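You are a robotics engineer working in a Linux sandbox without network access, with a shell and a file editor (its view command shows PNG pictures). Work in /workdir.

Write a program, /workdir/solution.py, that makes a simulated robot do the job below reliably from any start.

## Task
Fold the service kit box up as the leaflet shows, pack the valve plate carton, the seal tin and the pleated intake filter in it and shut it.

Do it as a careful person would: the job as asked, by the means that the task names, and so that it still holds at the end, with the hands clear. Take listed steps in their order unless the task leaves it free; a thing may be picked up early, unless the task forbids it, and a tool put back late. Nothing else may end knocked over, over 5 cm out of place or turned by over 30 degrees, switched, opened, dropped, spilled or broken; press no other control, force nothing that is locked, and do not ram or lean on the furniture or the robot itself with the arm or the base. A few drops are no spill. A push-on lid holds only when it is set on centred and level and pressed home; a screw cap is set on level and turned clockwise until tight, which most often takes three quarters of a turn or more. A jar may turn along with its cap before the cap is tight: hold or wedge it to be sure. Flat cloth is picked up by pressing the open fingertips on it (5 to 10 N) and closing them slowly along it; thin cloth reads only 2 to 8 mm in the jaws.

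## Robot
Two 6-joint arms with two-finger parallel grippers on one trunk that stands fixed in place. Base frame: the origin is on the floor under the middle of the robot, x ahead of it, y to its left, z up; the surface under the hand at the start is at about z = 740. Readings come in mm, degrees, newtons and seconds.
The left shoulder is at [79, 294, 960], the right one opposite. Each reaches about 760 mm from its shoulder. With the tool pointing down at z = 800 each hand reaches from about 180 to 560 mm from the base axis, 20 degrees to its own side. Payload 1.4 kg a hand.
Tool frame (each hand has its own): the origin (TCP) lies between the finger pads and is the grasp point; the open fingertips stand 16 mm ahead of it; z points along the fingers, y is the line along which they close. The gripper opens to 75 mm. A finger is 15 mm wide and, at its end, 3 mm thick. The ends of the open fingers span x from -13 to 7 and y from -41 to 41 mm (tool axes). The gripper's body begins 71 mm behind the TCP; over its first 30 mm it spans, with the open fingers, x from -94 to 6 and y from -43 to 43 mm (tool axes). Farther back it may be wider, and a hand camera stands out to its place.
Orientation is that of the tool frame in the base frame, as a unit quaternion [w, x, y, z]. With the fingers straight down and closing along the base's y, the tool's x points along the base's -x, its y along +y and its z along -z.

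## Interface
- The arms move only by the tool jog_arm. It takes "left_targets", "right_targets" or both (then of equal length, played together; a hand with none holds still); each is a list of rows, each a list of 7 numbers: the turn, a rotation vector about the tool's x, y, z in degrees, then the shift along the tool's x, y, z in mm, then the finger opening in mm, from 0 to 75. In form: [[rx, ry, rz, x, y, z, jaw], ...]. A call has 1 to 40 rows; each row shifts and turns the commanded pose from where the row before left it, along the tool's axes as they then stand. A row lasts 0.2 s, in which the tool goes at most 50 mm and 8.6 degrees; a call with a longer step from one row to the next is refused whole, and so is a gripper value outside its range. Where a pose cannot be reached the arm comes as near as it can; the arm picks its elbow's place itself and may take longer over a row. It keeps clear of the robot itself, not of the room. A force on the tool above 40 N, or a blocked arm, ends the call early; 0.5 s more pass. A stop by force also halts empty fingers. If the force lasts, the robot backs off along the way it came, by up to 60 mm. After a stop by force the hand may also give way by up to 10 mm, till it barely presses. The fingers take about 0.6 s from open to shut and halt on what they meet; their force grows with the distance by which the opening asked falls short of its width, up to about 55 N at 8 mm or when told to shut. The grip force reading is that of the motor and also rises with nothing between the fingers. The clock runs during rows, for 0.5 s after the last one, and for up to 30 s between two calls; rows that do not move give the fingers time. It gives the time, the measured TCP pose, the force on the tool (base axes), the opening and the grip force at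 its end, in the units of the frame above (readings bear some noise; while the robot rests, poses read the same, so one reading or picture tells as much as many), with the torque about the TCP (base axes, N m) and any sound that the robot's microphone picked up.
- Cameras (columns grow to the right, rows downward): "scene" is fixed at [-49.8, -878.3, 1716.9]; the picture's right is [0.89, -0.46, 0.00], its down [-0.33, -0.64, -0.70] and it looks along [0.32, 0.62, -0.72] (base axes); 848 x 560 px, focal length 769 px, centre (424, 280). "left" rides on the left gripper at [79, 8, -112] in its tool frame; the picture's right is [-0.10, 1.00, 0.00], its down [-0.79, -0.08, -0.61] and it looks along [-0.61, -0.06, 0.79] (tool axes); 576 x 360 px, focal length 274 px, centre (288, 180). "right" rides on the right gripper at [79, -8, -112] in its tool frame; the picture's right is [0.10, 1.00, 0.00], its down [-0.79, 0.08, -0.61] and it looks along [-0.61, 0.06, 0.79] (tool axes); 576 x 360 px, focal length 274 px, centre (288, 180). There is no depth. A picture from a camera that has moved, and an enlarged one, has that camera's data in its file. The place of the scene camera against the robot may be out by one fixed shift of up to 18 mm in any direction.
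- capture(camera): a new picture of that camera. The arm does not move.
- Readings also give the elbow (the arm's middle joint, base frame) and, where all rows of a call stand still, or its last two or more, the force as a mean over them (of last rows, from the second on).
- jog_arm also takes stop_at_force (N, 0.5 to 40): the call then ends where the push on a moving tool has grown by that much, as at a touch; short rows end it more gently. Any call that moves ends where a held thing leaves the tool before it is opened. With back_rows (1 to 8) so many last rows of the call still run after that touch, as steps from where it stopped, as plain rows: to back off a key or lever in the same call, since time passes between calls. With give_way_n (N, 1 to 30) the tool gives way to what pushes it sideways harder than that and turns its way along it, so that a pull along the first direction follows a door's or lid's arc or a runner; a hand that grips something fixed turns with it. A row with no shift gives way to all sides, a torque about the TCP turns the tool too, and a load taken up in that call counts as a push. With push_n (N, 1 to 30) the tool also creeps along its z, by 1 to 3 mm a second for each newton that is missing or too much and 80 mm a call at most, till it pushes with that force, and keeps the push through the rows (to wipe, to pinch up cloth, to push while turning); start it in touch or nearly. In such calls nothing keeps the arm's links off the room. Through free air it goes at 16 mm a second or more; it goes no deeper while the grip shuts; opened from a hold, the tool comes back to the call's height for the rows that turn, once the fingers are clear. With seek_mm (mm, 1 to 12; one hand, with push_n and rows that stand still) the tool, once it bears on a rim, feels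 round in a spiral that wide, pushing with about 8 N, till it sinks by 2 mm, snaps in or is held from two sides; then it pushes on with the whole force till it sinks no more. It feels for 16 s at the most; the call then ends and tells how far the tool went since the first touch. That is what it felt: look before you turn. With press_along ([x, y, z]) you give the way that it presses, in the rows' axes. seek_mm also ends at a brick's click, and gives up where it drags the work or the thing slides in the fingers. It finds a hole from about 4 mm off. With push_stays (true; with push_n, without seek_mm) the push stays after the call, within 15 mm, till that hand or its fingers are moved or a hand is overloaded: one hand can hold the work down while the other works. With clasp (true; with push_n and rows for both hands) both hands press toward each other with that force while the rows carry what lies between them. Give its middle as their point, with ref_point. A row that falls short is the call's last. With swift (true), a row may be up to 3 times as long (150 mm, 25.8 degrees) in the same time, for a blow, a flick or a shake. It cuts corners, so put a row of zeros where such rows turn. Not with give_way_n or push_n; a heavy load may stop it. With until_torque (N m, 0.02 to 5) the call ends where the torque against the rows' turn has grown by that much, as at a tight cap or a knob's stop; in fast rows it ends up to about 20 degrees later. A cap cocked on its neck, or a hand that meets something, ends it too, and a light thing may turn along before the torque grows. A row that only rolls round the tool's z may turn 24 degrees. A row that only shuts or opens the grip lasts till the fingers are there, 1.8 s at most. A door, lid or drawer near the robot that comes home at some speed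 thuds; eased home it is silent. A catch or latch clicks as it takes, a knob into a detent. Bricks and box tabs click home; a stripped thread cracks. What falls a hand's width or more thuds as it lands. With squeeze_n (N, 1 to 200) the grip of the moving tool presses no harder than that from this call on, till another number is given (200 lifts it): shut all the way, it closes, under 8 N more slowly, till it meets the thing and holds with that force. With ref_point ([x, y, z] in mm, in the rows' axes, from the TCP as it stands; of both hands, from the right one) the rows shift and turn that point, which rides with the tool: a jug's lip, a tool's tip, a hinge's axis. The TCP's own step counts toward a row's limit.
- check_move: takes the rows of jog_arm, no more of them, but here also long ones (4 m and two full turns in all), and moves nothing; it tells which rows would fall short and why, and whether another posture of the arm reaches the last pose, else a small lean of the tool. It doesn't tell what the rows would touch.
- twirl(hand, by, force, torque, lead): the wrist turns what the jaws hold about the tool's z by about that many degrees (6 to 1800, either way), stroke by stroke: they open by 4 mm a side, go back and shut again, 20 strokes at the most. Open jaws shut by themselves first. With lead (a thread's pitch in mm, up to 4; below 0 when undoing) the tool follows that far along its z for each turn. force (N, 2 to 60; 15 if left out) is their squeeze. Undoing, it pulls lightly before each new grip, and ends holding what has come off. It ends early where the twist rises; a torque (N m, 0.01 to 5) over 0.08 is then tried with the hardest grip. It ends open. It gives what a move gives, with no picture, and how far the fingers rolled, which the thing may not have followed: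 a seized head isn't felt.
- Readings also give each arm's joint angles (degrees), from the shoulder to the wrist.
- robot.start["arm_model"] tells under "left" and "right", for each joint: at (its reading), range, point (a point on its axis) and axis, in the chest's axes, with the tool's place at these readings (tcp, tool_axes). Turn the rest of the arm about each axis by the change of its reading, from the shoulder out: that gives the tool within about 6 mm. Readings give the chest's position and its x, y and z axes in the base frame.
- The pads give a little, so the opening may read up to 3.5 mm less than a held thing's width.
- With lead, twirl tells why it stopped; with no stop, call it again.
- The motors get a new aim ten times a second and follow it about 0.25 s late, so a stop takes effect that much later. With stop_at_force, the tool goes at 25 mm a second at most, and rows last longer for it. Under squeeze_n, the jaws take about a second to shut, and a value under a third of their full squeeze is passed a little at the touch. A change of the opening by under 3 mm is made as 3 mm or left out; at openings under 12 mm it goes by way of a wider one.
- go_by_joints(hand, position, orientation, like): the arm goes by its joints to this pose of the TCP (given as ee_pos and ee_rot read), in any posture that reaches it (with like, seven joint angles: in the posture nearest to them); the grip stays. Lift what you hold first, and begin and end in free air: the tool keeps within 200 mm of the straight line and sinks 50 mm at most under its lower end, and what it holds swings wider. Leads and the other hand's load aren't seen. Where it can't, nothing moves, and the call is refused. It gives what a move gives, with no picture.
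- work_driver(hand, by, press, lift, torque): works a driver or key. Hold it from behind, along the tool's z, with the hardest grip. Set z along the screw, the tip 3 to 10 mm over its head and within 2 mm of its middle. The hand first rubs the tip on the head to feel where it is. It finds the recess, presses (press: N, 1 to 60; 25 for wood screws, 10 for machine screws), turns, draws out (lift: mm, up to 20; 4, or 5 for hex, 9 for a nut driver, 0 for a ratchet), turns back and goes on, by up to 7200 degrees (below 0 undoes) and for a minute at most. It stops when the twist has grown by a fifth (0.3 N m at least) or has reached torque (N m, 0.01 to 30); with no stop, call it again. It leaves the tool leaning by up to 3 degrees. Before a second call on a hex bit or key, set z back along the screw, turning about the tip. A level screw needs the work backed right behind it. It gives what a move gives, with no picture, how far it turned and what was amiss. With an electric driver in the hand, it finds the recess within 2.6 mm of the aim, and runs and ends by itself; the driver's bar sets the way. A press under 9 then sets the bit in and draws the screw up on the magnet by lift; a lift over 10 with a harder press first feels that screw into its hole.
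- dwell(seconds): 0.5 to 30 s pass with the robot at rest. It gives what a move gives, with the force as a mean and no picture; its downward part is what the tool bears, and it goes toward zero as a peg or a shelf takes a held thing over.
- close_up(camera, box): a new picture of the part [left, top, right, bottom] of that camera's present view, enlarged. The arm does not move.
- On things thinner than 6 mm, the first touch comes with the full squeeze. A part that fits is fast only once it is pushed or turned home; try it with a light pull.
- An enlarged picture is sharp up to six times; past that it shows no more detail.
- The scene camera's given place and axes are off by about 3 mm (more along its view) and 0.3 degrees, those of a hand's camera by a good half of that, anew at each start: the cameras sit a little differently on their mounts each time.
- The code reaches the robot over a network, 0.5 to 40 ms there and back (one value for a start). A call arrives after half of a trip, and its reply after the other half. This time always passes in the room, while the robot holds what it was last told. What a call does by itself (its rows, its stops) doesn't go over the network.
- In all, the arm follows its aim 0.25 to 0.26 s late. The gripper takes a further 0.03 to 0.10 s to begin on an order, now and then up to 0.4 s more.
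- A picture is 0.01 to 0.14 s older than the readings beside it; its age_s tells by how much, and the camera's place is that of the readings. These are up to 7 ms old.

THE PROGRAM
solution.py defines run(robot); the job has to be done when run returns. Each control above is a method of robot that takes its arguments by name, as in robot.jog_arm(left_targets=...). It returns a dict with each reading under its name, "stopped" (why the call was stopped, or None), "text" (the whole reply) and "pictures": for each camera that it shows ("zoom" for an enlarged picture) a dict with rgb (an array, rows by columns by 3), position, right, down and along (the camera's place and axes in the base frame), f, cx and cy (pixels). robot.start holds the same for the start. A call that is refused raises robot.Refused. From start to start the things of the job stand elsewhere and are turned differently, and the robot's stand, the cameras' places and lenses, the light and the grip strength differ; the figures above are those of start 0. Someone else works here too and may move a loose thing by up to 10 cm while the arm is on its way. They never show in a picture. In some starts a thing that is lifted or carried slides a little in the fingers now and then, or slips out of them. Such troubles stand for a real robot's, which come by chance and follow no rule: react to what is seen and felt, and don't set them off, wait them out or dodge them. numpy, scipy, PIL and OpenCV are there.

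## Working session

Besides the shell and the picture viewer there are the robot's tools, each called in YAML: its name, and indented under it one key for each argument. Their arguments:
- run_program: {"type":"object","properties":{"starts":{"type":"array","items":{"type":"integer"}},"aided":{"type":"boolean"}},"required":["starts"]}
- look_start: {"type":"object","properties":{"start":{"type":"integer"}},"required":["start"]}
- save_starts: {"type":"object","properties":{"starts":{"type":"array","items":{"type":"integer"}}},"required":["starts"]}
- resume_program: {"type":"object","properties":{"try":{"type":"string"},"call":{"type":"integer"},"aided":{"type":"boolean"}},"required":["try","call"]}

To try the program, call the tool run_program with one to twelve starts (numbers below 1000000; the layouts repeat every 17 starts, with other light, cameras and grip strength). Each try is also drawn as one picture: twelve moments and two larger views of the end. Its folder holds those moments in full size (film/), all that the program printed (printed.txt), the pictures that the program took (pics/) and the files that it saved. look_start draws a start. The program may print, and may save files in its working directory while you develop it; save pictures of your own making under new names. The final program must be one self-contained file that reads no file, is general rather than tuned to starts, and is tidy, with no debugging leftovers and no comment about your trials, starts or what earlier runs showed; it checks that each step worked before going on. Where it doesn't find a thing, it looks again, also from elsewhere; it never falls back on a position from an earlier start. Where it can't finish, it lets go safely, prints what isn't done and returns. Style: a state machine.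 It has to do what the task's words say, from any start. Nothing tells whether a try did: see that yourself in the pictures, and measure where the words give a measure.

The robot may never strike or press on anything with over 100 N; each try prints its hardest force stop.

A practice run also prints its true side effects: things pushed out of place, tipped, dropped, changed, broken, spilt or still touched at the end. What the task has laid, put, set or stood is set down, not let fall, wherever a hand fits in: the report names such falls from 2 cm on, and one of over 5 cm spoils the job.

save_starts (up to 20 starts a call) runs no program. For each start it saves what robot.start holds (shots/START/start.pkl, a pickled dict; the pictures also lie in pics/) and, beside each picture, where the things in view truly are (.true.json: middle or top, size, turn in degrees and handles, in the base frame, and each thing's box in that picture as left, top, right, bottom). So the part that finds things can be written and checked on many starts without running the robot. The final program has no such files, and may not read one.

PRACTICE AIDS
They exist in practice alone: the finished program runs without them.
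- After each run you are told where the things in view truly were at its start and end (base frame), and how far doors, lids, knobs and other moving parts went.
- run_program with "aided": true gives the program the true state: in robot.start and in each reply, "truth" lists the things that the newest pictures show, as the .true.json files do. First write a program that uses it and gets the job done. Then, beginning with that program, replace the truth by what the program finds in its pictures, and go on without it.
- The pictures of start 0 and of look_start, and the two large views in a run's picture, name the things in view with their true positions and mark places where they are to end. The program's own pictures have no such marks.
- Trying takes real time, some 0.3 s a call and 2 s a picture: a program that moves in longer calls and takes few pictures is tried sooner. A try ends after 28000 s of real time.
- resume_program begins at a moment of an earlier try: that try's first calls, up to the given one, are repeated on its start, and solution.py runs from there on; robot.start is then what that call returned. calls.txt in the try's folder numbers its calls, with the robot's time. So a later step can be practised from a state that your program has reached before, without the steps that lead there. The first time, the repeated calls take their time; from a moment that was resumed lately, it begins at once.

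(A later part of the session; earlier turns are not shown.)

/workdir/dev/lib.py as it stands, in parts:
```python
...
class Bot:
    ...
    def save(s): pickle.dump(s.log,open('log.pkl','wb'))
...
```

run_program:
  starts: [2041,2042,2043,2044,2045,2046,2047,2048,2049,2050]

```text
start 2041: the program ran to its end; ended at 1013 s after 586 calls; force stops 0; side effects: none; picture: runs/119_start2041/film.png
truly, at the start (base frame, mm): service kit box middle [353.0, -59.0, 741.0], turned 165.0 degrees; valve plate carton middle [449.0, -418.0, 749.0], turned 100.0 degrees; service kit box inside top [353.0, -61.0, 743.0], turned 165.0 degrees; seal tin middle [325.0, 203.0, 750.0], turned -12.0 degrees; pleated intake filter middle [482.0, 158.0, 751.0], turned -19.0 degrees; service kit box back wall middle [328.0, -152.0, 741.0], turned to -0.0 degrees (shut 90.0, open 0.0); service kit box right front ear middle [272.0, 63.0, 741.0], turned to -0.0 degrees (shut 90.0, open 0.0); service kit box wall top middle [385.0, 59.0, 741.0], turned to -0.0 degrees (shut 90.0, open 0.0); service kit box front wall middle [378.0, 33.0, 741.0], turned to -0.0 degrees (shut 90.0, open 0.0); service kit box inner wall middle [392.0, 85.0, 741.0], turned to 0.0 degrees (shut 90.0, open 0.0); service kit box left back ear middle [435.0, -180.0, 741.0], turned to 0.0 degrees (shut 90.0, open 0.0); service kit box lid middle [304.0, -239.0, 741.0], turned to -0.0 degrees (shut 90.0, open 0.0); service kit box left lid wing middle [400.0, -268.0, 741.0], turned to 0.0 degrees (shut 90.0, open 0.0); service kit box left side middle [460.0, -88.0, 741.0], turned to 0.0 degrees (shut 90.0, open 0.0); service kit box right side middle [246.0, -31.0, 741.0], turned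 to 0.0 degrees (shut 90.0, open 0.0); service kit box right back ear middle [221.0, -123.0, 741.0], turned to 0.0 degrees (shut 90.0, open 0.0)
truly, at the end (base frame, mm): service kit box middle [402.0, -16.0, 741.0], turned 179.0 degrees; service kit box right back ear middle [341.0, -84.0, 766.0], turned to 89.4 degrees (shut 90.0, open 0.0); service kit box back wall middle [401.0, -89.0, 766.0], turned to 87.4 degrees (shut 90.0, open 0.0); service kit box right lid wing middle [322.0, -20.0, 771.0], turned to 98.5 degrees (shut 90.0, open 0.0); service kit box lid middle [401.0, -24.0, 789.0], turned to 92.6 degrees (shut 90.0, open 0.0); service kit box right side middle [315.0, -15.0, 766.0], turned to 89.4 degrees (shut 90.0, open 0.0); service kit box wall top middle [402.0, 52.0, 789.0], turned to 91.8 degrees (shut 90.0, open 0.0); service kit box front wall middle [403.0, 55.0, 766.0], turned to 89.4 degrees (shut 90.0, open 0.0); service kit box inner wall middle [402.0, 48.0, 766.0], turned to 87.4 degrees (shut 90.0, open 0.0); service kit box lid flap middle [402.0, 44.0, 770.0], turned to 86.9 degrees (shut 90.0, open 0.0); box leaflet middle [654.0, -155.0, 873.0], turned -91.0 degrees; service kit box left side middle [488.0, -18.0, 766.0], turned to 89.4 degrees (shut 90.0, open 0.0)
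truly, parts that move: service kit box back wall turns from 90 (shut) to 0 (open) degrees: -0 at the start, -1 to 90.5 on the way, 87.4 at the end; service kit box right front ear turns from 90 (shut) to 0 (open) degrees: -0 at the start, -5.9 to 137.6 on the way, 89.6 at the end; service kit box wall top turns from 90 (shut) to 0 (open) degrees: -0 at the start, -0 to 111.8 on the way, 91.8 at the end; service kit box front wall turns from 90 (shut) to 0 (open) degrees: -0 at the start, -0 to 92 on the way, 89.4 at the end; service kit box inner wall turns from 90 (shut) to 0 (open) degrees: 0 at the start, 0 to 108.8 on the way, 87.4 at the end; service kit box left back ear turns from 90 (shut) to 0 (open) degrees: 0 at the start, -1.9 to 154.4 on the way, 89.4 at the end; service kit box lid turns from 90 (shut) to 0 (open) degrees: -0 at the start, -0.4 to 92.6 on the way, 92.6 at the end; service kit box left lid wing turns from 90 (shut) to 0 (open) degrees: 0 at the start, 0 to 172 on the way, 100.4 at the end

start 2042: the program ran to its end; ended at 1086 s after 653 calls; force stops 0; side effects: none; picture: runs/119_start2042/film.png
truly, at the start (base frame, mm): service kit box middle [328.0, 17.0, 741.0], turned -162.0 degrees; valve plate carton middle [322.0, -381.0, 749.0], turned 70.0 degrees; service kit box inside top [328.0, 15.0, 743.0], turned -162.0 degrees; seal tin middle [227.0, 267.0, 750.0], turned 28.0 degrees; pleated intake filter middle [412.0, 248.0, 751.0], turned 58.0 degrees; service kit box back wall middle [357.0, -74.0, 741.0], turned to -0.0 degrees (shut 90.0, open 0.0); service kit box right back ear middle [252.0, -108.0, 741.0], turned to 0.0 degrees (shut 90.0, open 0.0); service kit box lid middle [385.0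, -160.0, 741.0], turned to -0.0 degrees (shut 90.0, open 0.0); service kit box right lid wing middle [291.0, -194.0, 741.0], turned to 0.0 degrees (shut 90.0, open 0.0); service kit box right side middle [222.0, -17.0, 741.0], turned to 0.0 degrees (shut 90.0, open 0.0); service kit box left back ear middle [462.0, -40.0, 741.0], turned to 0.0 degrees (shut 90.0, open 0.0); service kit box inner wall middle [282.0, 160.0, 741.0], turned to 0.0 degrees (shut 90.0, open 0.0); service kit box wall top middle [290.0, 134.0, 741.0], turned to -0.0 degrees (shut 90.0, open 0.0); service kit box left front ear middle [403.0, 144.0, 741.0], turned to -0.0 degrees (shut 90.0, open 0.0); service kit box front wall middle [298.0, 108.0, 741.0], turned to -0.0 degrees (shut 90.0, open 0.0); service kit box left lid wing middle [481.0, -132.0, 741.0], turned to 0.0 degrees (shut 90.0, open 0.0)
truly, at the end (base frame, mm): service kit box middle [397.0, -23.0, 741.0], turned 178.0 degrees; service kit box right back ear middle [334.0, -89.0, 766.0], turned to 89.5 degrees (shut 90.0, open 0.0); service kit box back wall middle [394.0, -95.0, 766.0], turned to 88.9 degrees (shut 90.0, open 0.0); service kit box wall top middle [400.0, 45.0, 790.0], turned to 84.1 degrees (shut 90.0, open 0.0); service kit box lid middle [396.0, -29.0, 789.0], turned to 91.4 degrees (shut 90.0, open 0.0); service kit box right lid wing middle [318.0, -23.0, 771.0], turned to 101.4 degrees (shut 90.0, open 0.0); service kit box front wall middle [400.0, 49.0, 766.0], turned to 89.4 degrees (shut 90.0, open 0.0); service kit box right side middle [310.0, -20.0, 766.0], turned to 89.2 degrees (shut 90.0, open 0.0); service kit box inner wall middle [399.0, 41.0, 767.0], turned to 95.0 degrees (shut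 90.0, open 0.0); service kit box lid flap middle [399.0, 38.0, 769.0], turned to 88.5 degrees (shut 90.0, open 0.0); service kit box left side middle [484.0, -27.0, 766.0], turned to 89.2 degrees (shut 90.0, open 0.0)
truly, parts that move: service kit box back wall turns from 90 (shut) to 0 (open) degrees: -0 at the start, -1 to 90.5 on the way, 88.9 at the end; service kit box right back ear turns from 90 (shut) to 0 (open) degrees: 0 at the start, -8 to 155 on the way, 89.5 at the end; service kit box lid turns from 90 (shut) to 0 (open) degrees: -0 at the start, -0.5 to 91.4 on the way, 91.4 at the end; service kit box right lid wing turns from 90 (shut) to 0 (open) degrees: 0 at the start, 0 to 172 on the way, 101.4 at the end; service kit box right side turns from 90 (shut) to 0 (open) degrees: 0 at the start, 0 to 138.4 on the way, 89.2 at the end; service kit box left back ear turns from 90 (shut) to 0 (open) degrees: 0 at the start, -5.2 to 154.9 on the way, 89.5 at the end; service kit box inner wall turns from 90 (shut) to 0 (open) degrees: 0 at the start, 0 to 109.1 on the way, 95 at the end; service kit box wall top turns from 90 (shut) to 0 (open) degrees: -0 at the start, -0 to 111.3 on the way, 84.1 at the end

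start 2043: the program ran to its end; ended at 920 s after 547 calls; force stops 0; side effects: none; picture: runs/119_start2043/film.png
truly, at the start (base frame, mm): service kit box middle [418.0, 14.0, 741.0], turned -178.0 degrees; valve plate carton middle [608.0, -255.0, 749.0], turned -49.0 degrees; service kit box inside top [418.0, 12.0, 743.0], turned -178.0 degrees; seal tin middle [483.0, 266.0, 750.0], turned 86.0 degrees; pleated intake filter middle [422.0, 343.0, 751.0], turned 15.0 degrees; service kit box right back ear middle [311.0, -84.0, 741.0], turned to 0.0 degrees (shut 90.0, open 0.0); service kit box right lid wing middle [323.0, -178.0, 741.0], turned to 0.0 degrees (shut 90.0, open 0.0); service kit box back wall middle [421.0, -82.0, 741.0], turned to -0.0 degrees (shut 90.0, open 0.0); service kit box right side middle [308.0, 11.0, 741.0], turned to 0.0 degrees (shut 90.0, open 0.0); service kit box lid middle [423.0, -172.0, 741.0], turned to -0.0 degrees (shut 90.0, open 0.0); service kit box lid flap middle [426.0, -258.0, 741.0], turned to 0.0 degrees (shut 90.0, open 0.0); service kit box right front ear middle [305.0, 108.0, 741.0], turned to -0.0 degrees (shut 90.0, open 0.0); service kit box left back ear middle [531.0, -78.0, 741.0], turned to 0.0 degrees (shut 90.0, open 0.0); service kit box left lid wing middle [524.0, -173.0, 741.0], turned to 0.0 degrees (shut 90.0, open 0.0); service kit box front wall middle [416.0, 109.0, 741.0], turned to -0.0 degrees (shut 90.0, open 0.0); service kit box left side middle [529.0, 17.0, 741.0], turned to 0.0 degrees (shut 90.0, open 0.0)
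truly, at the end (base frame, mm): service kit box middle [397.0, -25.0, 741.0], turned 179.0 degrees; service kit box inside top [397.0, -27.0, 743.0], turned 179.0 degrees; service kit box right back ear middle [337.0, -93.0, 766.0], turned to 89.6 degrees (shut 90.0, open 0.0); service kit box back wall middle [396.0, -98.0, 766.0], turned to 87.6 degrees (shut 90.0, open 0.0); service kit box wall top middle [398.0, 43.0, 790.0], turned to 82.9 degrees (shut 90.0, open 0.0); service kit box right lid wing middle [318.0, -29.0, 768.0], turned to 100.1 degrees (shut 90.0, open 0.0); service kit box lid middle [397.0, -32.0, 786.0], turned to 95.2 degrees (shut 90.0, open 0.0); service kit box right side middle [311.0, -24.0, 766.0], turned to 89.7 degrees (shut 90.0, open 0.0); service kit box front wall middle [398.0, 46.0, 766.0], turned to 89.4 degrees (shut 90.0, open 0.0); service kit box inner wall middle [398.0, 39.0, 767.0], turned to 96.2 degrees (shut 90.0, open 0.0); service kit box lid flap middle [398.0, 35.0, 763.0], turned to 84.4 degrees (shut 90.0, open 0.0); service kit box left side middle [484.0, -27.0, 766.0], turned to 89.7 degrees (shut 90.0, open 0.0)
truly, parts that move: service kit box right back ear turns from 90 (shut) to 0 (open) degrees: 0 at the start, -8.3 to 154.3 on the way, 89.6 at the end; service kit box right lid wing turns from 90 (shut) to 0 (open) degrees: 0 at the start, 0 to 172 on the way, 100.1 at the end; service kit box back wall turns from 90 (shut) to 0 (open) degrees: -0 at the start, -1.7 to 90.5 on the way, 87.6 at the end; service kit box right side turns from 90 (shut) to 0 (open) degrees: 0 at the start, 0 to 138.5 on the way, 89.7 at the end; service kit box lid turns from 90 (shut) to 0 (open) degrees: -0 at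 the start, -0.4 to 95.2 on the way, 95.2 at the end; service kit box lid flap turns from 90 (shut) to 0 (open) degrees: 0 at the start, 0 to 97.4 on the way, 84.4 at the end; service kit box right front ear turns from 90 (shut) to 0 (open) degrees: -0 at the start, -8.3 to 138 on the way, 89.6 at the end; service kit box left back ear turns from 90 (shut) to 0 (open) degrees: 0 at the start, -1.8 to 155.1 on the way, 89.7 at the end

start 2044: the program ran to its end; ended at 904 s after 536 calls; force stops 1, the hardest at 40 N; side effects: none; picture: runs/119_start2044/film.png
truly, at the start (base frame, mm): service kit box middle [529.0, 46.0, 741.0], turned -164.0 degrees; valve plate carton middle [410.0, -447.0, 749.0], turned -93.0 degrees; service kit box inside top [530.0, 44.0, 743.0], turned -164.0 degrees; seal tin middle [461.0, 317.0, 750.0], turned -37.0 degrees; pleated intake filter middle [580.0, 330.0, 751.0], turned 173.0 degrees; service kit box right front ear middle [396.0, 109.0, 741.0], turned to -0.0 degrees (shut 90.0, open 0.0); service kit box inner wall middle [487.0, 190.0, 741.0], turned to 0.0 degrees (shut 90.0, open 0.0); service kit box wall top middle [495.0, 164.0, 741.0], turned to -0.0 degrees (shut 90.0, open 0.0); service kit box front wall middle [502.0, 138.0, 741.0], turned to -0.0 degrees (shut 90.0, open 0.0); service kit box right side middle [423.0, 15.0, 741.0], turned to 0.0 degrees (shut 90.0, open 0.0); service kit box right back ear middle [450.0, -76.0, 741.0], turned to 0.0 degrees (shut 90.0, open 0.0); service kit box left front ear middle [608.0, 171.0, 741.0], turned to -0.0 degrees (shut 90.0, open 0.0); service kit box right lid wing middle [486.0, -164.0, 741.0], turned to 0.0 degrees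 (shut 90.0, open 0.0); service kit box left side middle [635.0, 77.0, 741.0], turned to 0.0 degrees (shut 90.0, open 0.0); service kit box back wall middle [556.0, -46.0, 741.0], turned to -0.0 degrees (shut 90.0, open 0.0); service kit box lid middle [581.0, -133.0, 741.0], turned to 0.0 degrees (shut 90.0, open 0.0)
truly, at the end (base frame, mm): service kit box middle [391.0, -37.0, 741.0], turned 178.0 degrees; service kit box right back ear middle [329.0, -103.0, 766.0], turned to 89.4 degrees (shut 90.0, open 0.0); service kit box back wall middle [389.0, -109.0, 766.0], turned to 87.9 degrees (shut 90.0, open 0.0); service kit box wall top middle [393.0, 32.0, 790.0], turned to 82.4 degrees (shut 90.0, open 0.0); service kit box right lid wing middle [312.0, -38.0, 772.0], turned to 100.7 degrees (shut 90.0, open 0.0); service kit box lid middle [391.0, -44.0, 789.0], turned to 92.2 degrees (shut 90.0, open 0.0); service kit box front wall middle [393.0, 35.0, 766.0], turned to 89.4 degrees (shut 90.0, open 0.0); service kit box right side middle [304.0, -34.0, 766.0], turned to 89.2 degrees (shut 90.0, open 0.0); service kit box inner wall middle [393.0, 28.0, 767.0], turned to 96.7 degrees (shut 90.0, open 0.0); service kit box lid flap middle [393.0, 24.0, 770.0], turned to 87.6 degrees (shut 90.0, open 0.0); service kit box left side middle [478.0, -40.0, 766.0], turned to 89.2 degrees (shut 90.0, open 0.0)
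truly, parts that move: service kit box right front ear turns from 90 (shut) to 0 (open) degrees: -0 at the start, -5.5 to 137.6 on the way, 89.6 at the end; service kit box inner wall turns from 90 (shut) to 0 (open) degrees: 0 at the start, 0 to 104.3 on the way, 96.7 at the end; service kit box wall top turns from 90 (shut) to 0 (open) degrees: -0 at the start, -0 to 111.5 on the way, 82.4 at the end; service kit box front wall turns from 90 (shut) to 0 (open) degrees: -0 at the start, -0 to 90.8 on the way, 89.4 at the end; service kit box right side turns from 90 (shut) to 0 (open) degrees: 0 at the start, 0 to 137.2 on the way, 89.2 at the end; service kit box right back ear turns from 90 (shut) to 0 (open) degrees: 0 at the start, -5.4 to 155 on the way, 89.4 at the end; service kit box left front ear turns from 90 (shut) to 0 (open) degrees: -0 at the start, -2.8 to 137.3 on the way, 89.6 at the end; service kit box right lid wing turns from 90 (shut) to 0 (open) degrees: 0 at the start, 0 to 172 on the way, 100.7 at the end
pack tin failed: left hand out of reach, approached as far as the arm can: row 1 (row 1: the arm can't take that pose from this posture; short by 0.0 mm and 3.0 degrees)

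start 2045: the program ran to its end; ended at 912 s after 535 calls; force stops 1, the hardest at 40 N; side effects: none; picture: runs/119_start2045/film.png
truly, at the start (base frame, mm): service kit box middle [403.0, 43.0, 741.0], turned 177.0 degrees; valve plate carton middle [317.0, -491.0, 749.0], turned -99.0 degrees; service kit box inside top [403.0, 41.0, 743.0], turned 177.0 degrees; seal tin middle [386.0, 296.0, 750.0], turned 155.0 degrees; pleated intake filter middle [474.0, 399.0, 751.0], turned 150.0 degrees; service kit box right back ear middle [288.0, -46.0, 741.0], turned to 0.0 degrees (shut 90.0, open 0.0); service kit box right front ear middle [298.0, 147.0, 741.0], turned to -0.0 degrees (shut 90.0, open 0.0); service kit box wall top middle [410.0, 166.0, 741.0], turned to -0.0 degrees (shut 90.0, open 0.0); service kit box inner wall middle [411.0, 193.0, 741.0], turned to 0.0 degrees (shut 90.0, open 0.0); service kit box right lid wing middle [293.0, -140.0, 741.0], turned to 0.0 degrees (shut 90.0, open 0.0); service kit box front wall middle [408.0, 139.0, 741.0], turned to -0.0 degrees (shut 90.0, open 0.0); service kit box right side middle [293.0, 49.0, 741.0], turned to 0.0 degrees (shut 90.0, open 0.0); service kit box back wall middle [398.0, -53.0, 741.0], turned to -0.0 degrees (shut 90.0, open 0.0); service kit box lid middle [393.0, -143.0, 741.0], turned to -0.0 degrees (shut 90.0, open 0.0); service kit box left front ear middle [519.0, 134.0, 741.0], turned to -0.0 degrees (shut 90.0, open 0.0); service kit box lid flap middle [388.0, -229.0, 741.0], turned to 0.0 degrees (shut 90.0, open 0.0)
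truly, at the end (base frame, mm): service kit box inside top [391.0, -10.0, 743.0], turned -179.0 degrees; service kit box right back ear middle [333.0, -77.0, 766.0], turned to 89.7 degrees (shut 90.0, open 0.0); service kit box back wall middle [392.0, -81.0, 766.0], turned to 87.6 degrees (shut 90.0, open 0.0); service kit box wall top middle [390.0, 60.0, 790.0], turned to 81.1 degrees (shut 90.0, open 0.0); service kit box front wall middle [390.0, 64.0, 766.0], turned to 89.5 degrees (shut 90.0, open 0.0); service kit box inner wall middle [390.0, 56.0, 767.0], turned to 97.9 degrees (shut 90.0, open 0.0); service kit box right lid wing middle [312.0, -14.0, 768.0], turned to 97.6 degrees (shut 90.0, open 0.0); service kit box lid middle [391.0, -15.0, 786.0], turned to 95.2 degrees (shut 90.0, open 0.0); service kit box lid flap middle [390.0, 52.0, 763.0], turned to 84.4 degrees (shut 90.0, open 0.0); service kit box right side middle [305.0, -9.0, 766.0], turned to 89.7 degrees (shut 90.0, open 0.0); service kit box left side middle [478.0, -7.0, 766.0], turned to 89.7 degrees (shut 90.0, open 0.0)
truly, parts that move: service kit box right back ear turns from 90 (shut) to 0 (open) degrees: 0 at the start, -7.3 to 154.8 on the way, 89.7 at the end; service kit box right front ear turns from 90 (shut) to 0 (open) degrees: -0 at the start, -7.3 to 137.6 on the way, 89.6 at the end; service kit box wall top turns from 90 (shut) to 0 (open) degrees: -0 at the start, -0 to 110.1 on the way, 81.1 at the end; service kit box inner wall turns from 90 (shut) to 0 (open) degrees: 0 at the start, 0 to 106.5 on the way, 97.9 at the end; service kit box right lid wing turns from 90 (shut) to 0 (open) degrees: 0 at the start, 0 to 171.9 on the way, 97.6 at the end; service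 kit box front wall turns from 90 (shut) to 0 (open) degrees: -0 at the start, -0 to 92.3 on the way, 89.5 at the end; service kit box right side turns from 90 (shut) to 0 (open) degrees: 0 at the start, 0 to 138 on the way, 89.7 at the end; service kit box back wall turns from 90 (shut) to 0 (open) degrees: -0 at the start, -1.8 to 90.6 on the way, 87.6 at the end

start 2046: the program ran to its end; ended at 885 s after 523 calls; force stops 0; side effects: none; picture: runs/119_start2046/film.png
truly, at the start (base frame, mm): service kit box middle [384.0, -87.0, 741.0], turned 168.0 degrees; valve plate carton middle [414.0, -471.0, 749.0], turned 103.0 degrees; service kit box inside top [383.0, -89.0, 743.0], turned 168.0 degrees; seal tin middle [338.0, 272.0, 750.0], turned 96.0 degrees; pleated intake filter middle [457.0, 211.0, 751.0], turned 125.0 degrees; service kit box back wall middle [364.0, -181.0, 741.0], turned to -0.0 degrees (shut 90.0, open 0.0); service kit box lid middle [345.0, -270.0, 741.0], turned to 0.0 degrees (shut 90.0, open 0.0); service kit box right front ear middle [295.0, 31.0, 741.0], turned to -0.0 degrees (shut 90.0, open 0.0); service kit box right back ear middle [256.0, -158.0, 741.0], turned to 0.0 degrees (shut 90.0, open 0.0); service kit box inner wall middle [414.0, 60.0, 741.0], turned to 0.0 degrees (shut 90.0, open 0.0); service kit box wall top middle [409.0, 33.0, 741.0], turned to -0.0 degrees (shut 90.0, open 0.0); service kit box right lid wing middle [247.0, -252.0, 741.0], turned to 0.0 degrees (shut 90.0, open 0.0); service kit box front wall middle [403.0, 7.0, 741.0], turned to -0.0 degrees (shut 90.0, open 0.0); service kit box left back ear middle [472.0, -203.0, 741.0], turned to 0.0 degrees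 (shut 90.0, open 0.0); service kit box left lid wing middle [443.0, -293.0, 741.0], turned to 0.0 degrees (shut 90.0, open 0.0); service kit box right side middle [275.0, -65.0, 741.0], turned to 0.0 degrees (shut 90.0, open 0.0)
truly, at the end (base frame, mm): service kit box inside top [402.0, -35.0, 743.0], turned 177.0 degrees; service kit box back wall middle [399.0, -105.0, 766.0], turned to 89.3 degrees (shut 90.0, open 0.0); service kit box wall top middle [405.0, 35.0, 790.0], turned to 82.8 degrees (shut 90.0, open 0.0); service kit box right lid wing middle [323.0, -33.0, 768.0], turned to 99.4 degrees (shut 90.0, open 0.0); service kit box lid middle [402.0, -39.0, 786.0], turned to 93.6 degrees (shut 90.0, open 0.0); service kit box front wall middle [405.0, 39.0, 766.0], turned to 89.4 degrees (shut 90.0, open 0.0); service kit box right side middle [315.0, -29.0, 766.0], turned to 89.5 degrees (shut 90.0, open 0.0); service kit box inner wall middle [405.0, 32.0, 767.0], turned to 96.3 degrees (shut 90.0, open 0.0); service kit box lid flap middle [405.0, 28.0, 763.0], turned to 86.5 degrees (shut 90.0, open 0.0); service kit box left side middle [488.0, -37.0, 766.0], turned to 89.5 degrees (shut 90.0, open 0.0)
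truly, parts that move: service kit box back wall turns from 90 (shut) to 0 (open) degrees: -0 at the start, -1.6 to 90.6 on the way, 89.3 at the end; service kit box lid turns from 90 (shut) to 0 (open) degrees: 0 at the start, -0.6 to 93.6 on the way, 93.6 at the end; service kit box right front ear turns from 90 (shut) to 0 (open) degrees: -0 at the start, -7.9 to 138.1 on the way, 89.6 at the end; service kit box right back ear turns from 90 (shut) to 0 (open) degrees: 0 at the start, -7.9 to 155.1 on the way, 89.5 at the end; service kit box inner wall turns from 90 (shut) to 0 (open) degrees: 0 at the start, 0 to 109.6 on the way, 96.3 at the end; service kit box wall top turns from 90 (shut) to 0 (open) degrees: -0 at the start, -0 to 109.7 on the way, 82.8 at the end; service kit box right lid wing turns from 90 (shut) to 0 (open) degrees: 0 at the start, 0 to 172 on the way, 99.4 at the end; service kit box front wall turns from 90 (shut) to 0 (open) degrees: -0 at the start, -0 to 91.9 on the way, 89.4 at the end

start 2047: the program ran to its end; ended at 961 s after 573 calls; force stops 0; side effects: none; picture: runs/119_start2047/film.png
truly, at the start (base frame, mm): service kit box middle [354.0, -6.0, 741.0], turned 158.0 degrees; valve plate carton middle [268.0, -383.0, 749.0], turned -140.0 degrees; service kit box inside top [354.0, -8.0, 743.0], turned 158.0 degrees; seal tin middle [272.0, 253.0, 750.0], turned 45.0 degrees; pleated intake filter middle [493.0, 283.0, 751.0], turned -54.0 degrees; service kit box back wall middle [318.0, -94.0, 741.0], turned to -0.0 degrees (shut 90.0, open 0.0); service kit box lid middle [283.0, -178.0, 741.0], turned to -0.0 degrees (shut 90.0, open 0.0); service kit box right front ear middle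 [289.0, 126.0, 741.0], turned to -0.0 degrees (shut 90.0, open 0.0); service kit box right back ear middle [216.0, -52.0, 741.0], turned to 0.0 degrees (shut 90.0, open 0.0); service kit box left back ear middle [420.0, -136.0, 741.0], turned to 0.0 degrees (shut 90.0, open 0.0); service kit box right lid wing middle [189.0, -143.0, 741.0], turned to 0.0 degrees (shut 90.0, open 0.0); service kit box left lid wing middle [374.0, -219.0, 741.0], turned to 0.0 degrees (shut 90.0, open 0.0); service kit box wall top middle [401.0, 108.0, 741.0], turned to -0.0 degrees (shut 90.0, open 0.0); service kit box front wall middle [391.0, 82.0, 741.0], turned to -0.0 degrees (shut 90.0, open 0.0); service kit box inner wall middle [412.0, 133.0, 741.0], turned to 0.0 degrees (shut 90.0, open 0.0); service kit box right side middle [252.0, 36.0, 741.0], turned to 0.0 degrees (shut 90.0, open 0.0)
truly, at the end (base frame, mm): service kit box middle [386.0, -33.0, 741.0], turned 177.0 degrees; service kit box right back ear middle [323.0, -98.0, 766.0], turned to 89.4 degrees (shut 90.0, open 0.0); service kit box back wall middle [382.0, -106.0, 766.0], turned to 87.4 degrees (shut 90.0, open 0.0); service kit box lid middle [386.0, -40.0, 789.0], turned to 92.8 degrees (shut 90.0, open 0.0); service kit box right lid wing middle [308.0, -33.0, 771.0], turned to 100.1 degrees (shut 90.0, open 0.0); service kit box right side middle [300.0, -28.0, 766.0], turned to 89.2 degrees (shut 90.0, open 0.0); service kit box wall top middle [390.0, 35.0, 790.0], turned to 85.2 degrees (shut 90.0, open 0.0); service kit box front wall middle [391.0, 39.0, 766.0], turned to 89.4 degrees (shut 90.0, open 0.0); service kit box inner wall middle [390.0, 32.0, 766.0], turned to 93.9 degrees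 (shut 90.0, open 0.0); service kit box lid flap middle [390.0, 27.0, 769.0], turned to 86.8 degrees (shut 90.0, open 0.0); service kit box left side middle [473.0, -38.0, 766.0], turned to 89.2 degrees (shut 90.0, open 0.0)
truly, parts that move: service kit box back wall turns from 90 (shut) to 0 (open) degrees: -0 at the start, -1 to 90.5 on the way, 87.4 at the end; service kit box lid turns from 90 (shut) to 0 (open) degrees: -0 at the start, -0.6 to 92.8 on the way, 92.8 at the end; service kit box right front ear turns from 90 (shut) to 0 (open) degrees: -0 at the start, -11.5 to 138.1 on the way, 89.6 at the end; service kit box right back ear turns from 90 (shut) to 0 (open) degrees: 0 at the start, -11.5 to 155.5 on the way, 89.4 at the end; service kit box left back ear turns from 90 (shut) to 0 (open) degrees: 0 at the start, -3.8 to 154.2 on the way, 89.4 at the end; service kit box right lid wing turns from 90 (shut) to 0 (open) degrees: 0 at the start, 0 to 172 on the way, 100.1 at the end; service kit box left lid wing turns from 90 (shut) to 0 (open) degrees: 0 at the start, 0 to 172 on the way, 99.9 at the end; service kit box wall top turns from 90 (shut) to 0 (open) degrees: -0 at the start, -0 to 113.7 on the way, 85.2 at the end
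roll failed: the inner wall does not go down

start 2048: the program ran to its end; ended at 973 s after 581 calls; force stops 3, the hardest at 40 N; side effects: none; picture: runs/119_start2048/film.png
truly, at the start (base frame, mm): service kit box middle [467.0, -16.0, 741.0], turned 166.0 degrees; valve plate carton middle [529.0, -448.0, 749.0], turned 149.0 degrees; service kit box inside top [466.0, -18.0, 743.0], turned 166.0 degrees; seal tin middle [359.0, 323.0, 750.0], turned -147.0 degrees; pleated intake filter middle [512.0, 214.0, 751.0], turned -92.0 degrees; service kit box right front ear middle [383.0, 105.0, 741.0], turned to -0.0 degrees (shut 90.0, open 0.0); service kit box right side middle [359.0, 10.0, 741.0], turned to 0.0 degrees (shut 90.0, open 0.0); service kit box right back ear middle [337.0, -82.0, 741.0], turned to 0.0 degrees (shut 90.0, open 0.0); service kit box right lid wing middle [325.0, -176.0, 741.0], turned to 0.0 degrees (shut 90.0, open 0.0); service kit box front wall middle [489.0, 77.0, 741.0], turned to -0.0 degrees (shut 90.0, open 0.0); service kit box wall top middle [496.0, 104.0, 741.0], turned to -0.0 degrees (shut 90.0, open 0.0); service kit box inner wall middle [502.0, 130.0, 741.0], turned to 0.0 degrees (shut 90.0, open 0.0); service kit box back wall middle [444.0, -109.0, 741.0], turned to -0.0 degrees (shut 90.0, open 0.0); service kit box lid middle [422.0, -197.0, 741.0], turned to 0.0 degrees (shut 90.0, open 0.0); service kit box lid flap middle [402.0, -280.0, 741.0], turned to 0.0 degrees (shut 90.0, open 0.0); service kit box left front ear middle [597.0, 52.0, 741.0], turned to -0.0 degrees (shut 90.0, open 0.0)
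truly, at the end (base frame, mm): service kit box back wall middle [399.0, -97.0, 766.0], turned to 90.1 degrees (shut 90.0, open 0.0); service kit box wall top middle [407.0, 43.0, 790.0], turned to 85.3 degrees (shut 90.0, open 0.0); service kit box front wall middle [407.0, 47.0, 766.0], turned to 89.4 degrees (shut 90.0, open 0.0); service kit box inner wall middle [406.0, 39.0, 766.0], turned to 93.8 degrees (shut 90.0, open 0.0); service kit box right lid wing middle [324.0, -24.0, 768.0], turned to 99.2 degrees (shut 90.0, open 0.0); service kit box lid middle [403.0, -30.0, 786.0], turned to 92.7 degrees (shut 90.0, open 0.0); service kit box lid flap middle [406.0, 36.0, 763.0], turned to 87.5 degrees (shut 90.0, open 0.0); service kit box right side middle [316.0, -21.0, 766.0], turned to 89.5 degrees (shut 90.0, open 0.0); service kit box left side middle [490.0, -30.0, 766.0], turned to 89.5 degrees (shut 90.0, open 0.0)
truly, parts that move: service kit box right front ear turns from 90 (shut) to 0 (open) degrees: -0 at the start, -8.7 to 137.3 on the way, 89.6 at the end; service kit box right side turns from 90 (shut) to 0 (open) degrees: 0 at the start, 0 to 138.7 on the way, 89.5 at the end; service kit box right back ear turns from 90 (shut) to 0 (open) degrees: 0 at the start, -8.7 to 155 on the way, 89.7 at the end; service kit box right lid wing turns from 90 (shut) to 0 (open) degrees: 0 at the start, 0 to 172 on the way, 99.2 at the end; service kit box front wall turns from 90 (shut) to 0 (open) degrees: -0 at the start, -0 to 91.7 on the way, 89.4 at the end; service kit box wall top turns from 90 (shut) to 0 (open) degrees: -0 at the start, -0 to 109.3 on the way, 85.3 at the end; service kit box inner wall turns from 90 (shut) to 0 (open) degrees: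 0 at the start, 0 to 109 on the way, 93.8 at the end; service kit box back wall turns from 90 (shut) to 0 (open) degrees: -0 at the start, -1.6 to 90.5 on the way, 90.1 at the end
pack carton failed: stopped in row 5 (right hand): the held thing left the tool; the commanded pose is now the measured one

start 2049: the program ran to its end; ended at 1017 s after 589 calls; force stops 1, the hardest at 40 N; side effects: none; picture: runs/119_start2049/film.png
truly, at the start (base frame, mm): service kit box middle [318.0, -4.0, 741.0], turned 164.0 degrees; valve plate carton middle [433.0, -431.0, 749.0], turned -84.0 degrees; service kit box inside top [317.0, -6.0, 743.0], turned 164.0 degrees; seal tin middle [223.0, 225.0, 750.0], turned 145.0 degrees; pleated intake filter middle [423.0, 209.0, 751.0], turned -81.0 degrees; service kit box left lid wing middle [362.0, -214.0, 741.0], turned to 0.0 degrees (shut 90.0, open 0.0); service kit box wall top middle [352.0, 114.0, 741.0], turned to -0.0 degrees (shut 90.0, open 0.0); service kit box front wall middle [344.0, 88.0, 741.0], turned to -0.0 degrees (shut 90.0, open 0.0); service kit box inner wall middle [359.0, 140.0, 741.0], turned to 0.0 degrees (shut 90.0, open 0.0); service kit box right front ear middle [239.0, 120.0, 741.0], turned to -0.0 degrees (shut 90.0, open 0.0); service kit box lid middle [267.0, -183.0, 741.0], turned to 0.0 degrees (shut 90.0, open 0.0); service kit box left back ear middle [398.0, -126.0, 741.0], turned to 0.0 degrees (shut 90.0, open 0.0); service kit box back wall middle [292.0, -96.0, 741.0], turned to -0.0 degrees (shut 90.0, open 0.0); service kit box lid flap middle [243.0, -266.0, 741.0], turned to 0.0 degrees (shut 90.0, open 0.0); service kit box right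 side middle [212.0, 26.0, 741.0], turned to 0.0 degrees (shut 90.0, open 0.0); service kit box left front ear middle [451.0, 59.0, 741.0], turned to -0.0 degrees (shut 90.0, open 0.0)
truly, at the end (base frame, mm): service kit box middle [385.0, -25.0, 741.0], turned 176.0 degrees; service kit box inside top [385.0, -27.0, 743.0], turned 176.0 degrees; service kit box back wall middle [381.0, -97.0, 766.0], turned to 89.3 degrees (shut 90.0, open 0.0); service kit box wall top middle [390.0, 43.0, 790.0], turned to 85.0 degrees (shut 90.0, open 0.0); service kit box lid middle [385.0, -31.0, 786.0], turned to 93.6 degrees (shut 90.0, open 0.0); service kit box right lid wing middle [306.0, -24.0, 768.0], turned to 98.9 degrees (shut 90.0, open 0.0); service kit box front wall middle [390.0, 46.0, 766.0], turned to 89.4 degrees (shut 90.0, open 0.0); service kit box right side middle [299.0, -20.0, 766.0], turned to 89.6 degrees (shut 90.0, open 0.0); service kit box inner wall middle [390.0, 39.0, 766.0], turned to 94.2 degrees (shut 90.0, open 0.0); service kit box lid flap middle [389.0, 35.0, 763.0], turned to 86.4 degrees (shut 90.0, open 0.0); service kit box left side middle [472.0, -31.0, 766.0], turned to 89.5 degrees (shut 90.0, open 0.0)
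truly, parts that move: service kit box left lid wing turns from 90 (shut) to 0 (open) degrees: 0 at the start, 0 to 160.6 on the way, 93.1 at the end; service kit box wall top turns from 90 (shut) to 0 (open) degrees: -0 at the start, -0 to 112 on the way, 85 at the end; service kit box front wall turns from 90 (shut) to 0 (open) degrees: -0 at the start, -0 to 92.2 on the way, 89.4 at the end; service kit box inner wall turns from 90 (shut) to 0 (open) degrees: 0 at the start, 0 to 108.8 on the way, 94.2 at the end; service kit box right front ear turns from 90 (shut) to 0 (open) degrees: -0 at the start, -6.8 to 137.6 on the way, 89.6 at the end; service kit box lid turns from 90 (shut) to 0 (open) degrees: 0 at the start, -0.3 to 93.6 on the way, 93.6 at the end; service kit box left back ear turns from 90 (shut) to 0 (open) degrees: 0 at the start, -3.1 to 154.5 on the way, 89.5 at the end; service kit box back wall turns from 90 (shut) to 0 (open) degrees: -0 at the start, -1.6 to 90.6 on the way, 89.3 at the end
pack filter failed: stopped in row 13 (left hand): the held thing left the tool; the commanded pose is now the measured one

start 2050: the program ran to its end; ended at 962 s after 550 calls; force stops 1, the hardest at 40 N; side effects: none; picture: runs/119_start2050/film.png
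truly, at the start (base frame, mm): service kit box middle [280.0, -128.0, 741.0], turned -179.0 degrees; valve plate carton middle [223.0, -487.0, 749.0], turned 178.0 degrees; service kit box inside top [281.0, -129.0, 743.0], turned -179.0 degrees; seal tin middle [355.0, 180.0, 750.0], turned 101.0 degrees; pleated intake filter middle [445.0, 178.0, 751.0], turned -106.0 degrees; service kit box inner wall middle [279.0, 23.0, 741.0], turned to 0.0 degrees (shut 90.0, open 0.0); service kit box wall top middle [279.0, -4.0, 741.0], turned to -0.0 degrees (shut 90.0, open 0.0); service kit box front wall middle [279.0, -32.0, 741.0], turned to -0.0 degrees (shut 90.0, open 0.0); service kit box right front ear middle [169.0, -31.0, 741.0], turned to -0.0 degrees (shut 90.0, open 0.0); service kit box back wall middle [282.0, -223.0, 741.0], turned to -0.0 degrees (shut 90.0, open 0.0); service kit box left back ear middle [392.0, -221.0, 741.0], turned to 0.0 degrees (shut 90.0, open 0.0); service kit box left front ear middle [390.0, -29.0, 741.0], turned to -0.0 degrees (shut 90.0, open 0.0); service kit box lid middle [283.0, -314.0, 741.0], turned to -0.0 degrees (shut 90.0, open 0.0); service kit box left lid wing middle [383.0, -315.0, 741.0], turned to 0.0 degrees (shut 90.0, open 0.0); service kit box left side middle [391.0, -126.0, 741.0], turned to 0.0 degrees (shut 90.0, open 0.0); service kit box right side middle [170.0, -129.0, 741.0], turned to 0.0 degrees (shut 90.0, open 0.0)
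truly, at the end (base frame, mm): service kit box middle [396.0, -35.0, 741.0], turned 177.0 degrees; service kit box inside top [396.0, -36.0, 743.0], turned 177.0 degrees; service kit box back wall middle [392.0, -107.0, 766.0], turned to 87.6 degrees (shut 90.0, open 0.0); service kit box lid middle [396.0, -42.0, 786.0], turned to 95.3 degrees (shut 90.0, open 0.0); service kit box right lid wing middle [317.0, -35.0, 768.0], turned to 98.4 degrees (shut 90.0, open 0.0); service kit box right side middle [310.0, -30.0, 766.0], turned to 89.7 degrees (shut 90.0, open 0.0); service kit box wall top middle [400.0, 34.0, 789.0], turned to 91.3 degrees (shut 90.0, open 0.0); service kit box front wall middle [400.0, 37.0, 766.0], turned to 89.5 degrees (shut 90.0, open 0.0); service kit box inner wall middle [400.0, 30.0, 766.0], turned to 89.2 degrees (shut 90.0, open 0.0); service kit box lid flap middle [400.0, 26.0, 763.0], turned to 82.8 degrees (shut 90.0, open 0.0); service kit box left side middle [483.0, -39.0, 766.0], turned to 89.7 degrees (shut 90.0, open 0.0)
truly, parts that move: service kit box inner wall turns from 90 (shut) to 0 (open) degrees: 0 at the start, 0 to 108.5 on the way, 89.2 at the end; service kit box wall top turns from 90 (shut) to 0 (open) degrees: -0 at the start, -0 to 112.2 on the way, 91.3 at the end; service kit box front wall turns from 90 (shut) to 0 (open) degrees: -0 at the start, -0 to 92.3 on the way, 89.5 at the end; service kit box right front ear turns from 90 (shut) to 0 (open) degrees: -0 at the start, -6.2 to 137.6 on the way, 89.6 at the end; service kit box back wall turns from 90 (shut) to 0 (open) degrees: -0 at the start, -1 to 90.5 on the way, 87.6 at the end; service kit box left back ear turns from 90 (shut) to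 0 (open) degrees: 0 at the start, -3.9 to 154.7 on the way, 89.5 at the end; service kit box left front ear turns from 90 (shut) to 0 (open) degrees: -0 at the start, -3.9 to 137.6 on the way, 89.6 at the end; service kit box lid turns from 90 (shut) to 0 (open) degrees: -0 at the start, -0.5 to 95.3 on the way, 95.3 at the end
pack filter failed: stopped in row 1 (left hand): the force on the tool passed its limit at 40 N (the readings are from after the stop); the commanded pose is now the measured one
```

```bash
cd /workdir; ls runs/119_start2041/ runs/119_start2041/film; ls runs/119_start2041/pics | tail -12; tail -32 runs/119_start2041/calls.txt | cut -c1-110; cat mont.py
```

```text
runs/119_start2041/:
calls.txt
film
film.png
pics
printed.txt
solution.py

runs/119_start2041/film:
00_0s.png
01_50s.png
02_82s.png
03_120s.png
04_177s.png
05_221s.png
06_315s.png
07_399s.png
08_567s.png
09_781s.png
10_867s.png
11_1013s.png
587_left.json
587_left.png
596_left.json
596_left.png
606_left.json
606_left.png
608_left.json
608_left.png
615_right.json
615_right.png
636_left.json
636_left.png
555 953.8 s capture
556 958.9 s jog_arm
557 958.9 s capture
558 960.3 s jog_arm
559 961.3 s jog_arm
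560 963.2 s jog_arm
561 964.4 s jog_arm
562 968.2 s jog_arm
563 968.2 s capture
564 969.8 s jog_arm
565 975.6 s jog_arm
566 977.2 s jog_arm
567 979.7 s jog_arm
568 980.5 s jog_arm
569 982.9 s jog_arm
570 984.4 s jog_arm
571 985.4 s jog_arm
572 986.3 s jog_arm
573 987.3 s jog_arm
574 989.4 s jog_arm
575 990.2 s jog_arm
576 992.4 s jog_arm
577 994.1 s jog_arm
578 995.9 s jog_arm
579 997.2 s jog_arm
580 999.0 s jog_arm
581 1002.2 s jog_arm
582 1005.7 s dwell
583 1008.1 s jog_arm
584 1008.1 s capture
585 1009.7 s jog_arm
586 1013.1 s jog_arm
#!/usr/bin/env python3
"""mont.py out.png cols width files...  -> montage"""
import sys,os
from PIL import Image, ImageDraw
import numpy as np
out,cols,w=sys.argv[1],int(sys.argv[2]),int(sys.argv[3]); fs=sys.argv[4:]
ims=[]
for f in fs:
    im=Image.open(f).convert('RGB'); im=im.resize((w,int(im.height*w/im.width)),Image.LANCZOS)
    g=float(os.environ.get('G','1'))
    if g!=1: im=Image.fromarray((255*(np.asarray(im)/255.)**g).astype('uint8'))
    ImageDraw.Draw(im).text((3,3),os.path.basename(f),fill=(255,255,0)); ims.append(im)
h=max(i.height for i in ims); rows=(len(ims)+cols-1)//cols
M=Image.new('RGB',(w*cols,h*rows))
for i,im in enumerate(ims): M.paste(im,((i%cols)*w,(i//cols)*h))
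M.save(out)
```

View /workdir/runs/119_start2048/film.png

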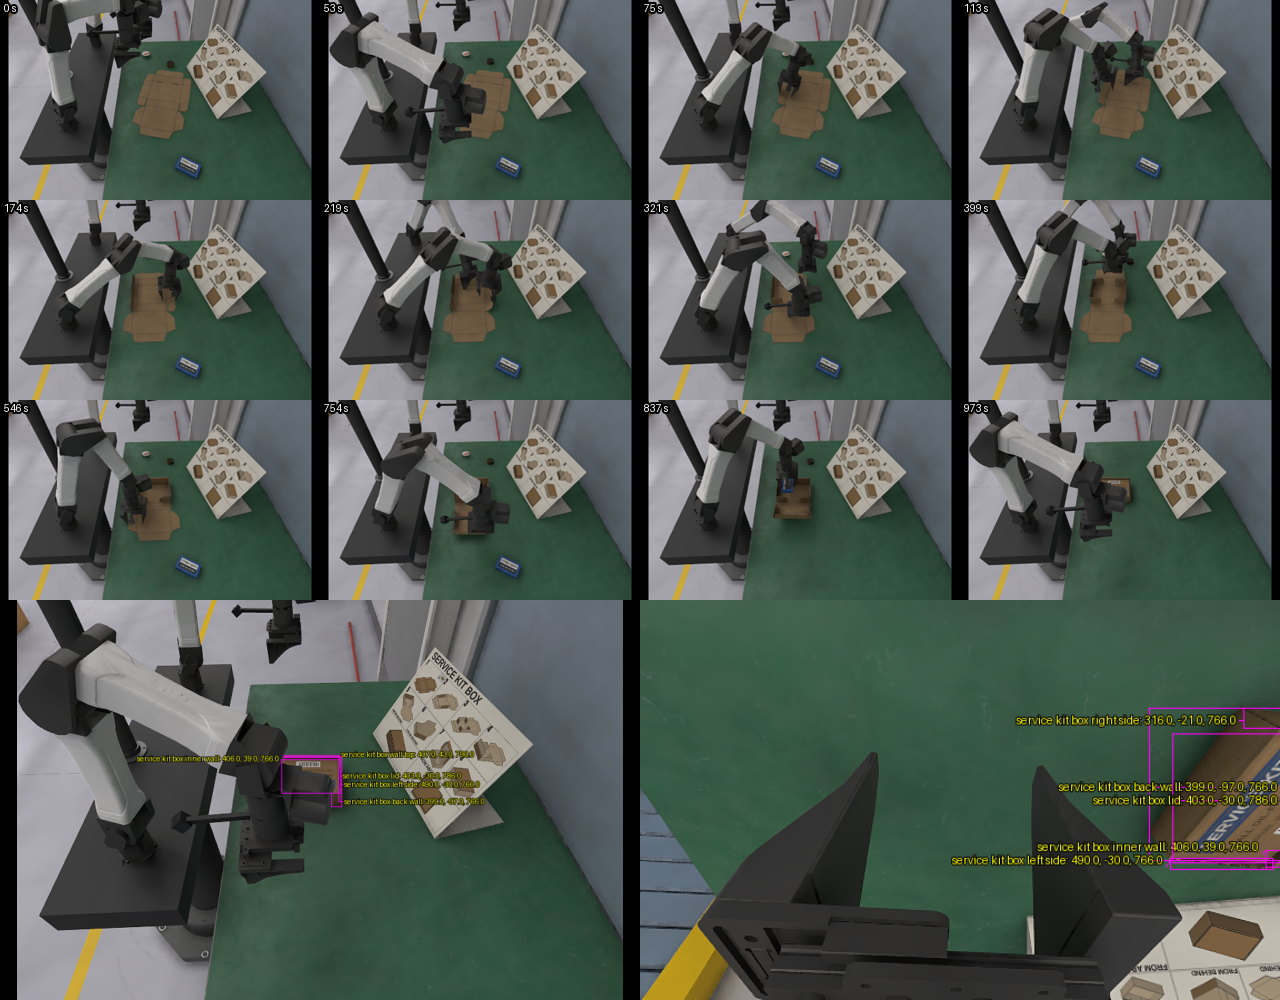

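```bash
cd /workdir; cat > dev/fin.py <<'EOF'
import sys,glob,os
from PIL import Image,ImageDraw
rows=[]
for d in sorted(glob.glob(f'/workdir/runs/{sys.argv[1]}_start*')):
    p=sorted(glob.glob(d+'/pics/*.png'),key=lambda f:int(os.path.basename(f).split('_')[0]))
    ims=[Image.open(f).convert('RGB').resize((400,250)) for f in (p[-4],p[-1])]
    ImageDraw.Draw(ims[0]).text((3,3),d.split('/')[-1],fill=(255,255,0)); rows+=ims
M=Image.new('RGB',(1600,250*((len(rows)+3)//4)))
for i,im in enumerate(rows): M.paste(im,(i%4*400,i//4*250))
M.save('/tmp/c.png')
EOF
python dev/fin.py 119
```

```text
(no output)
```

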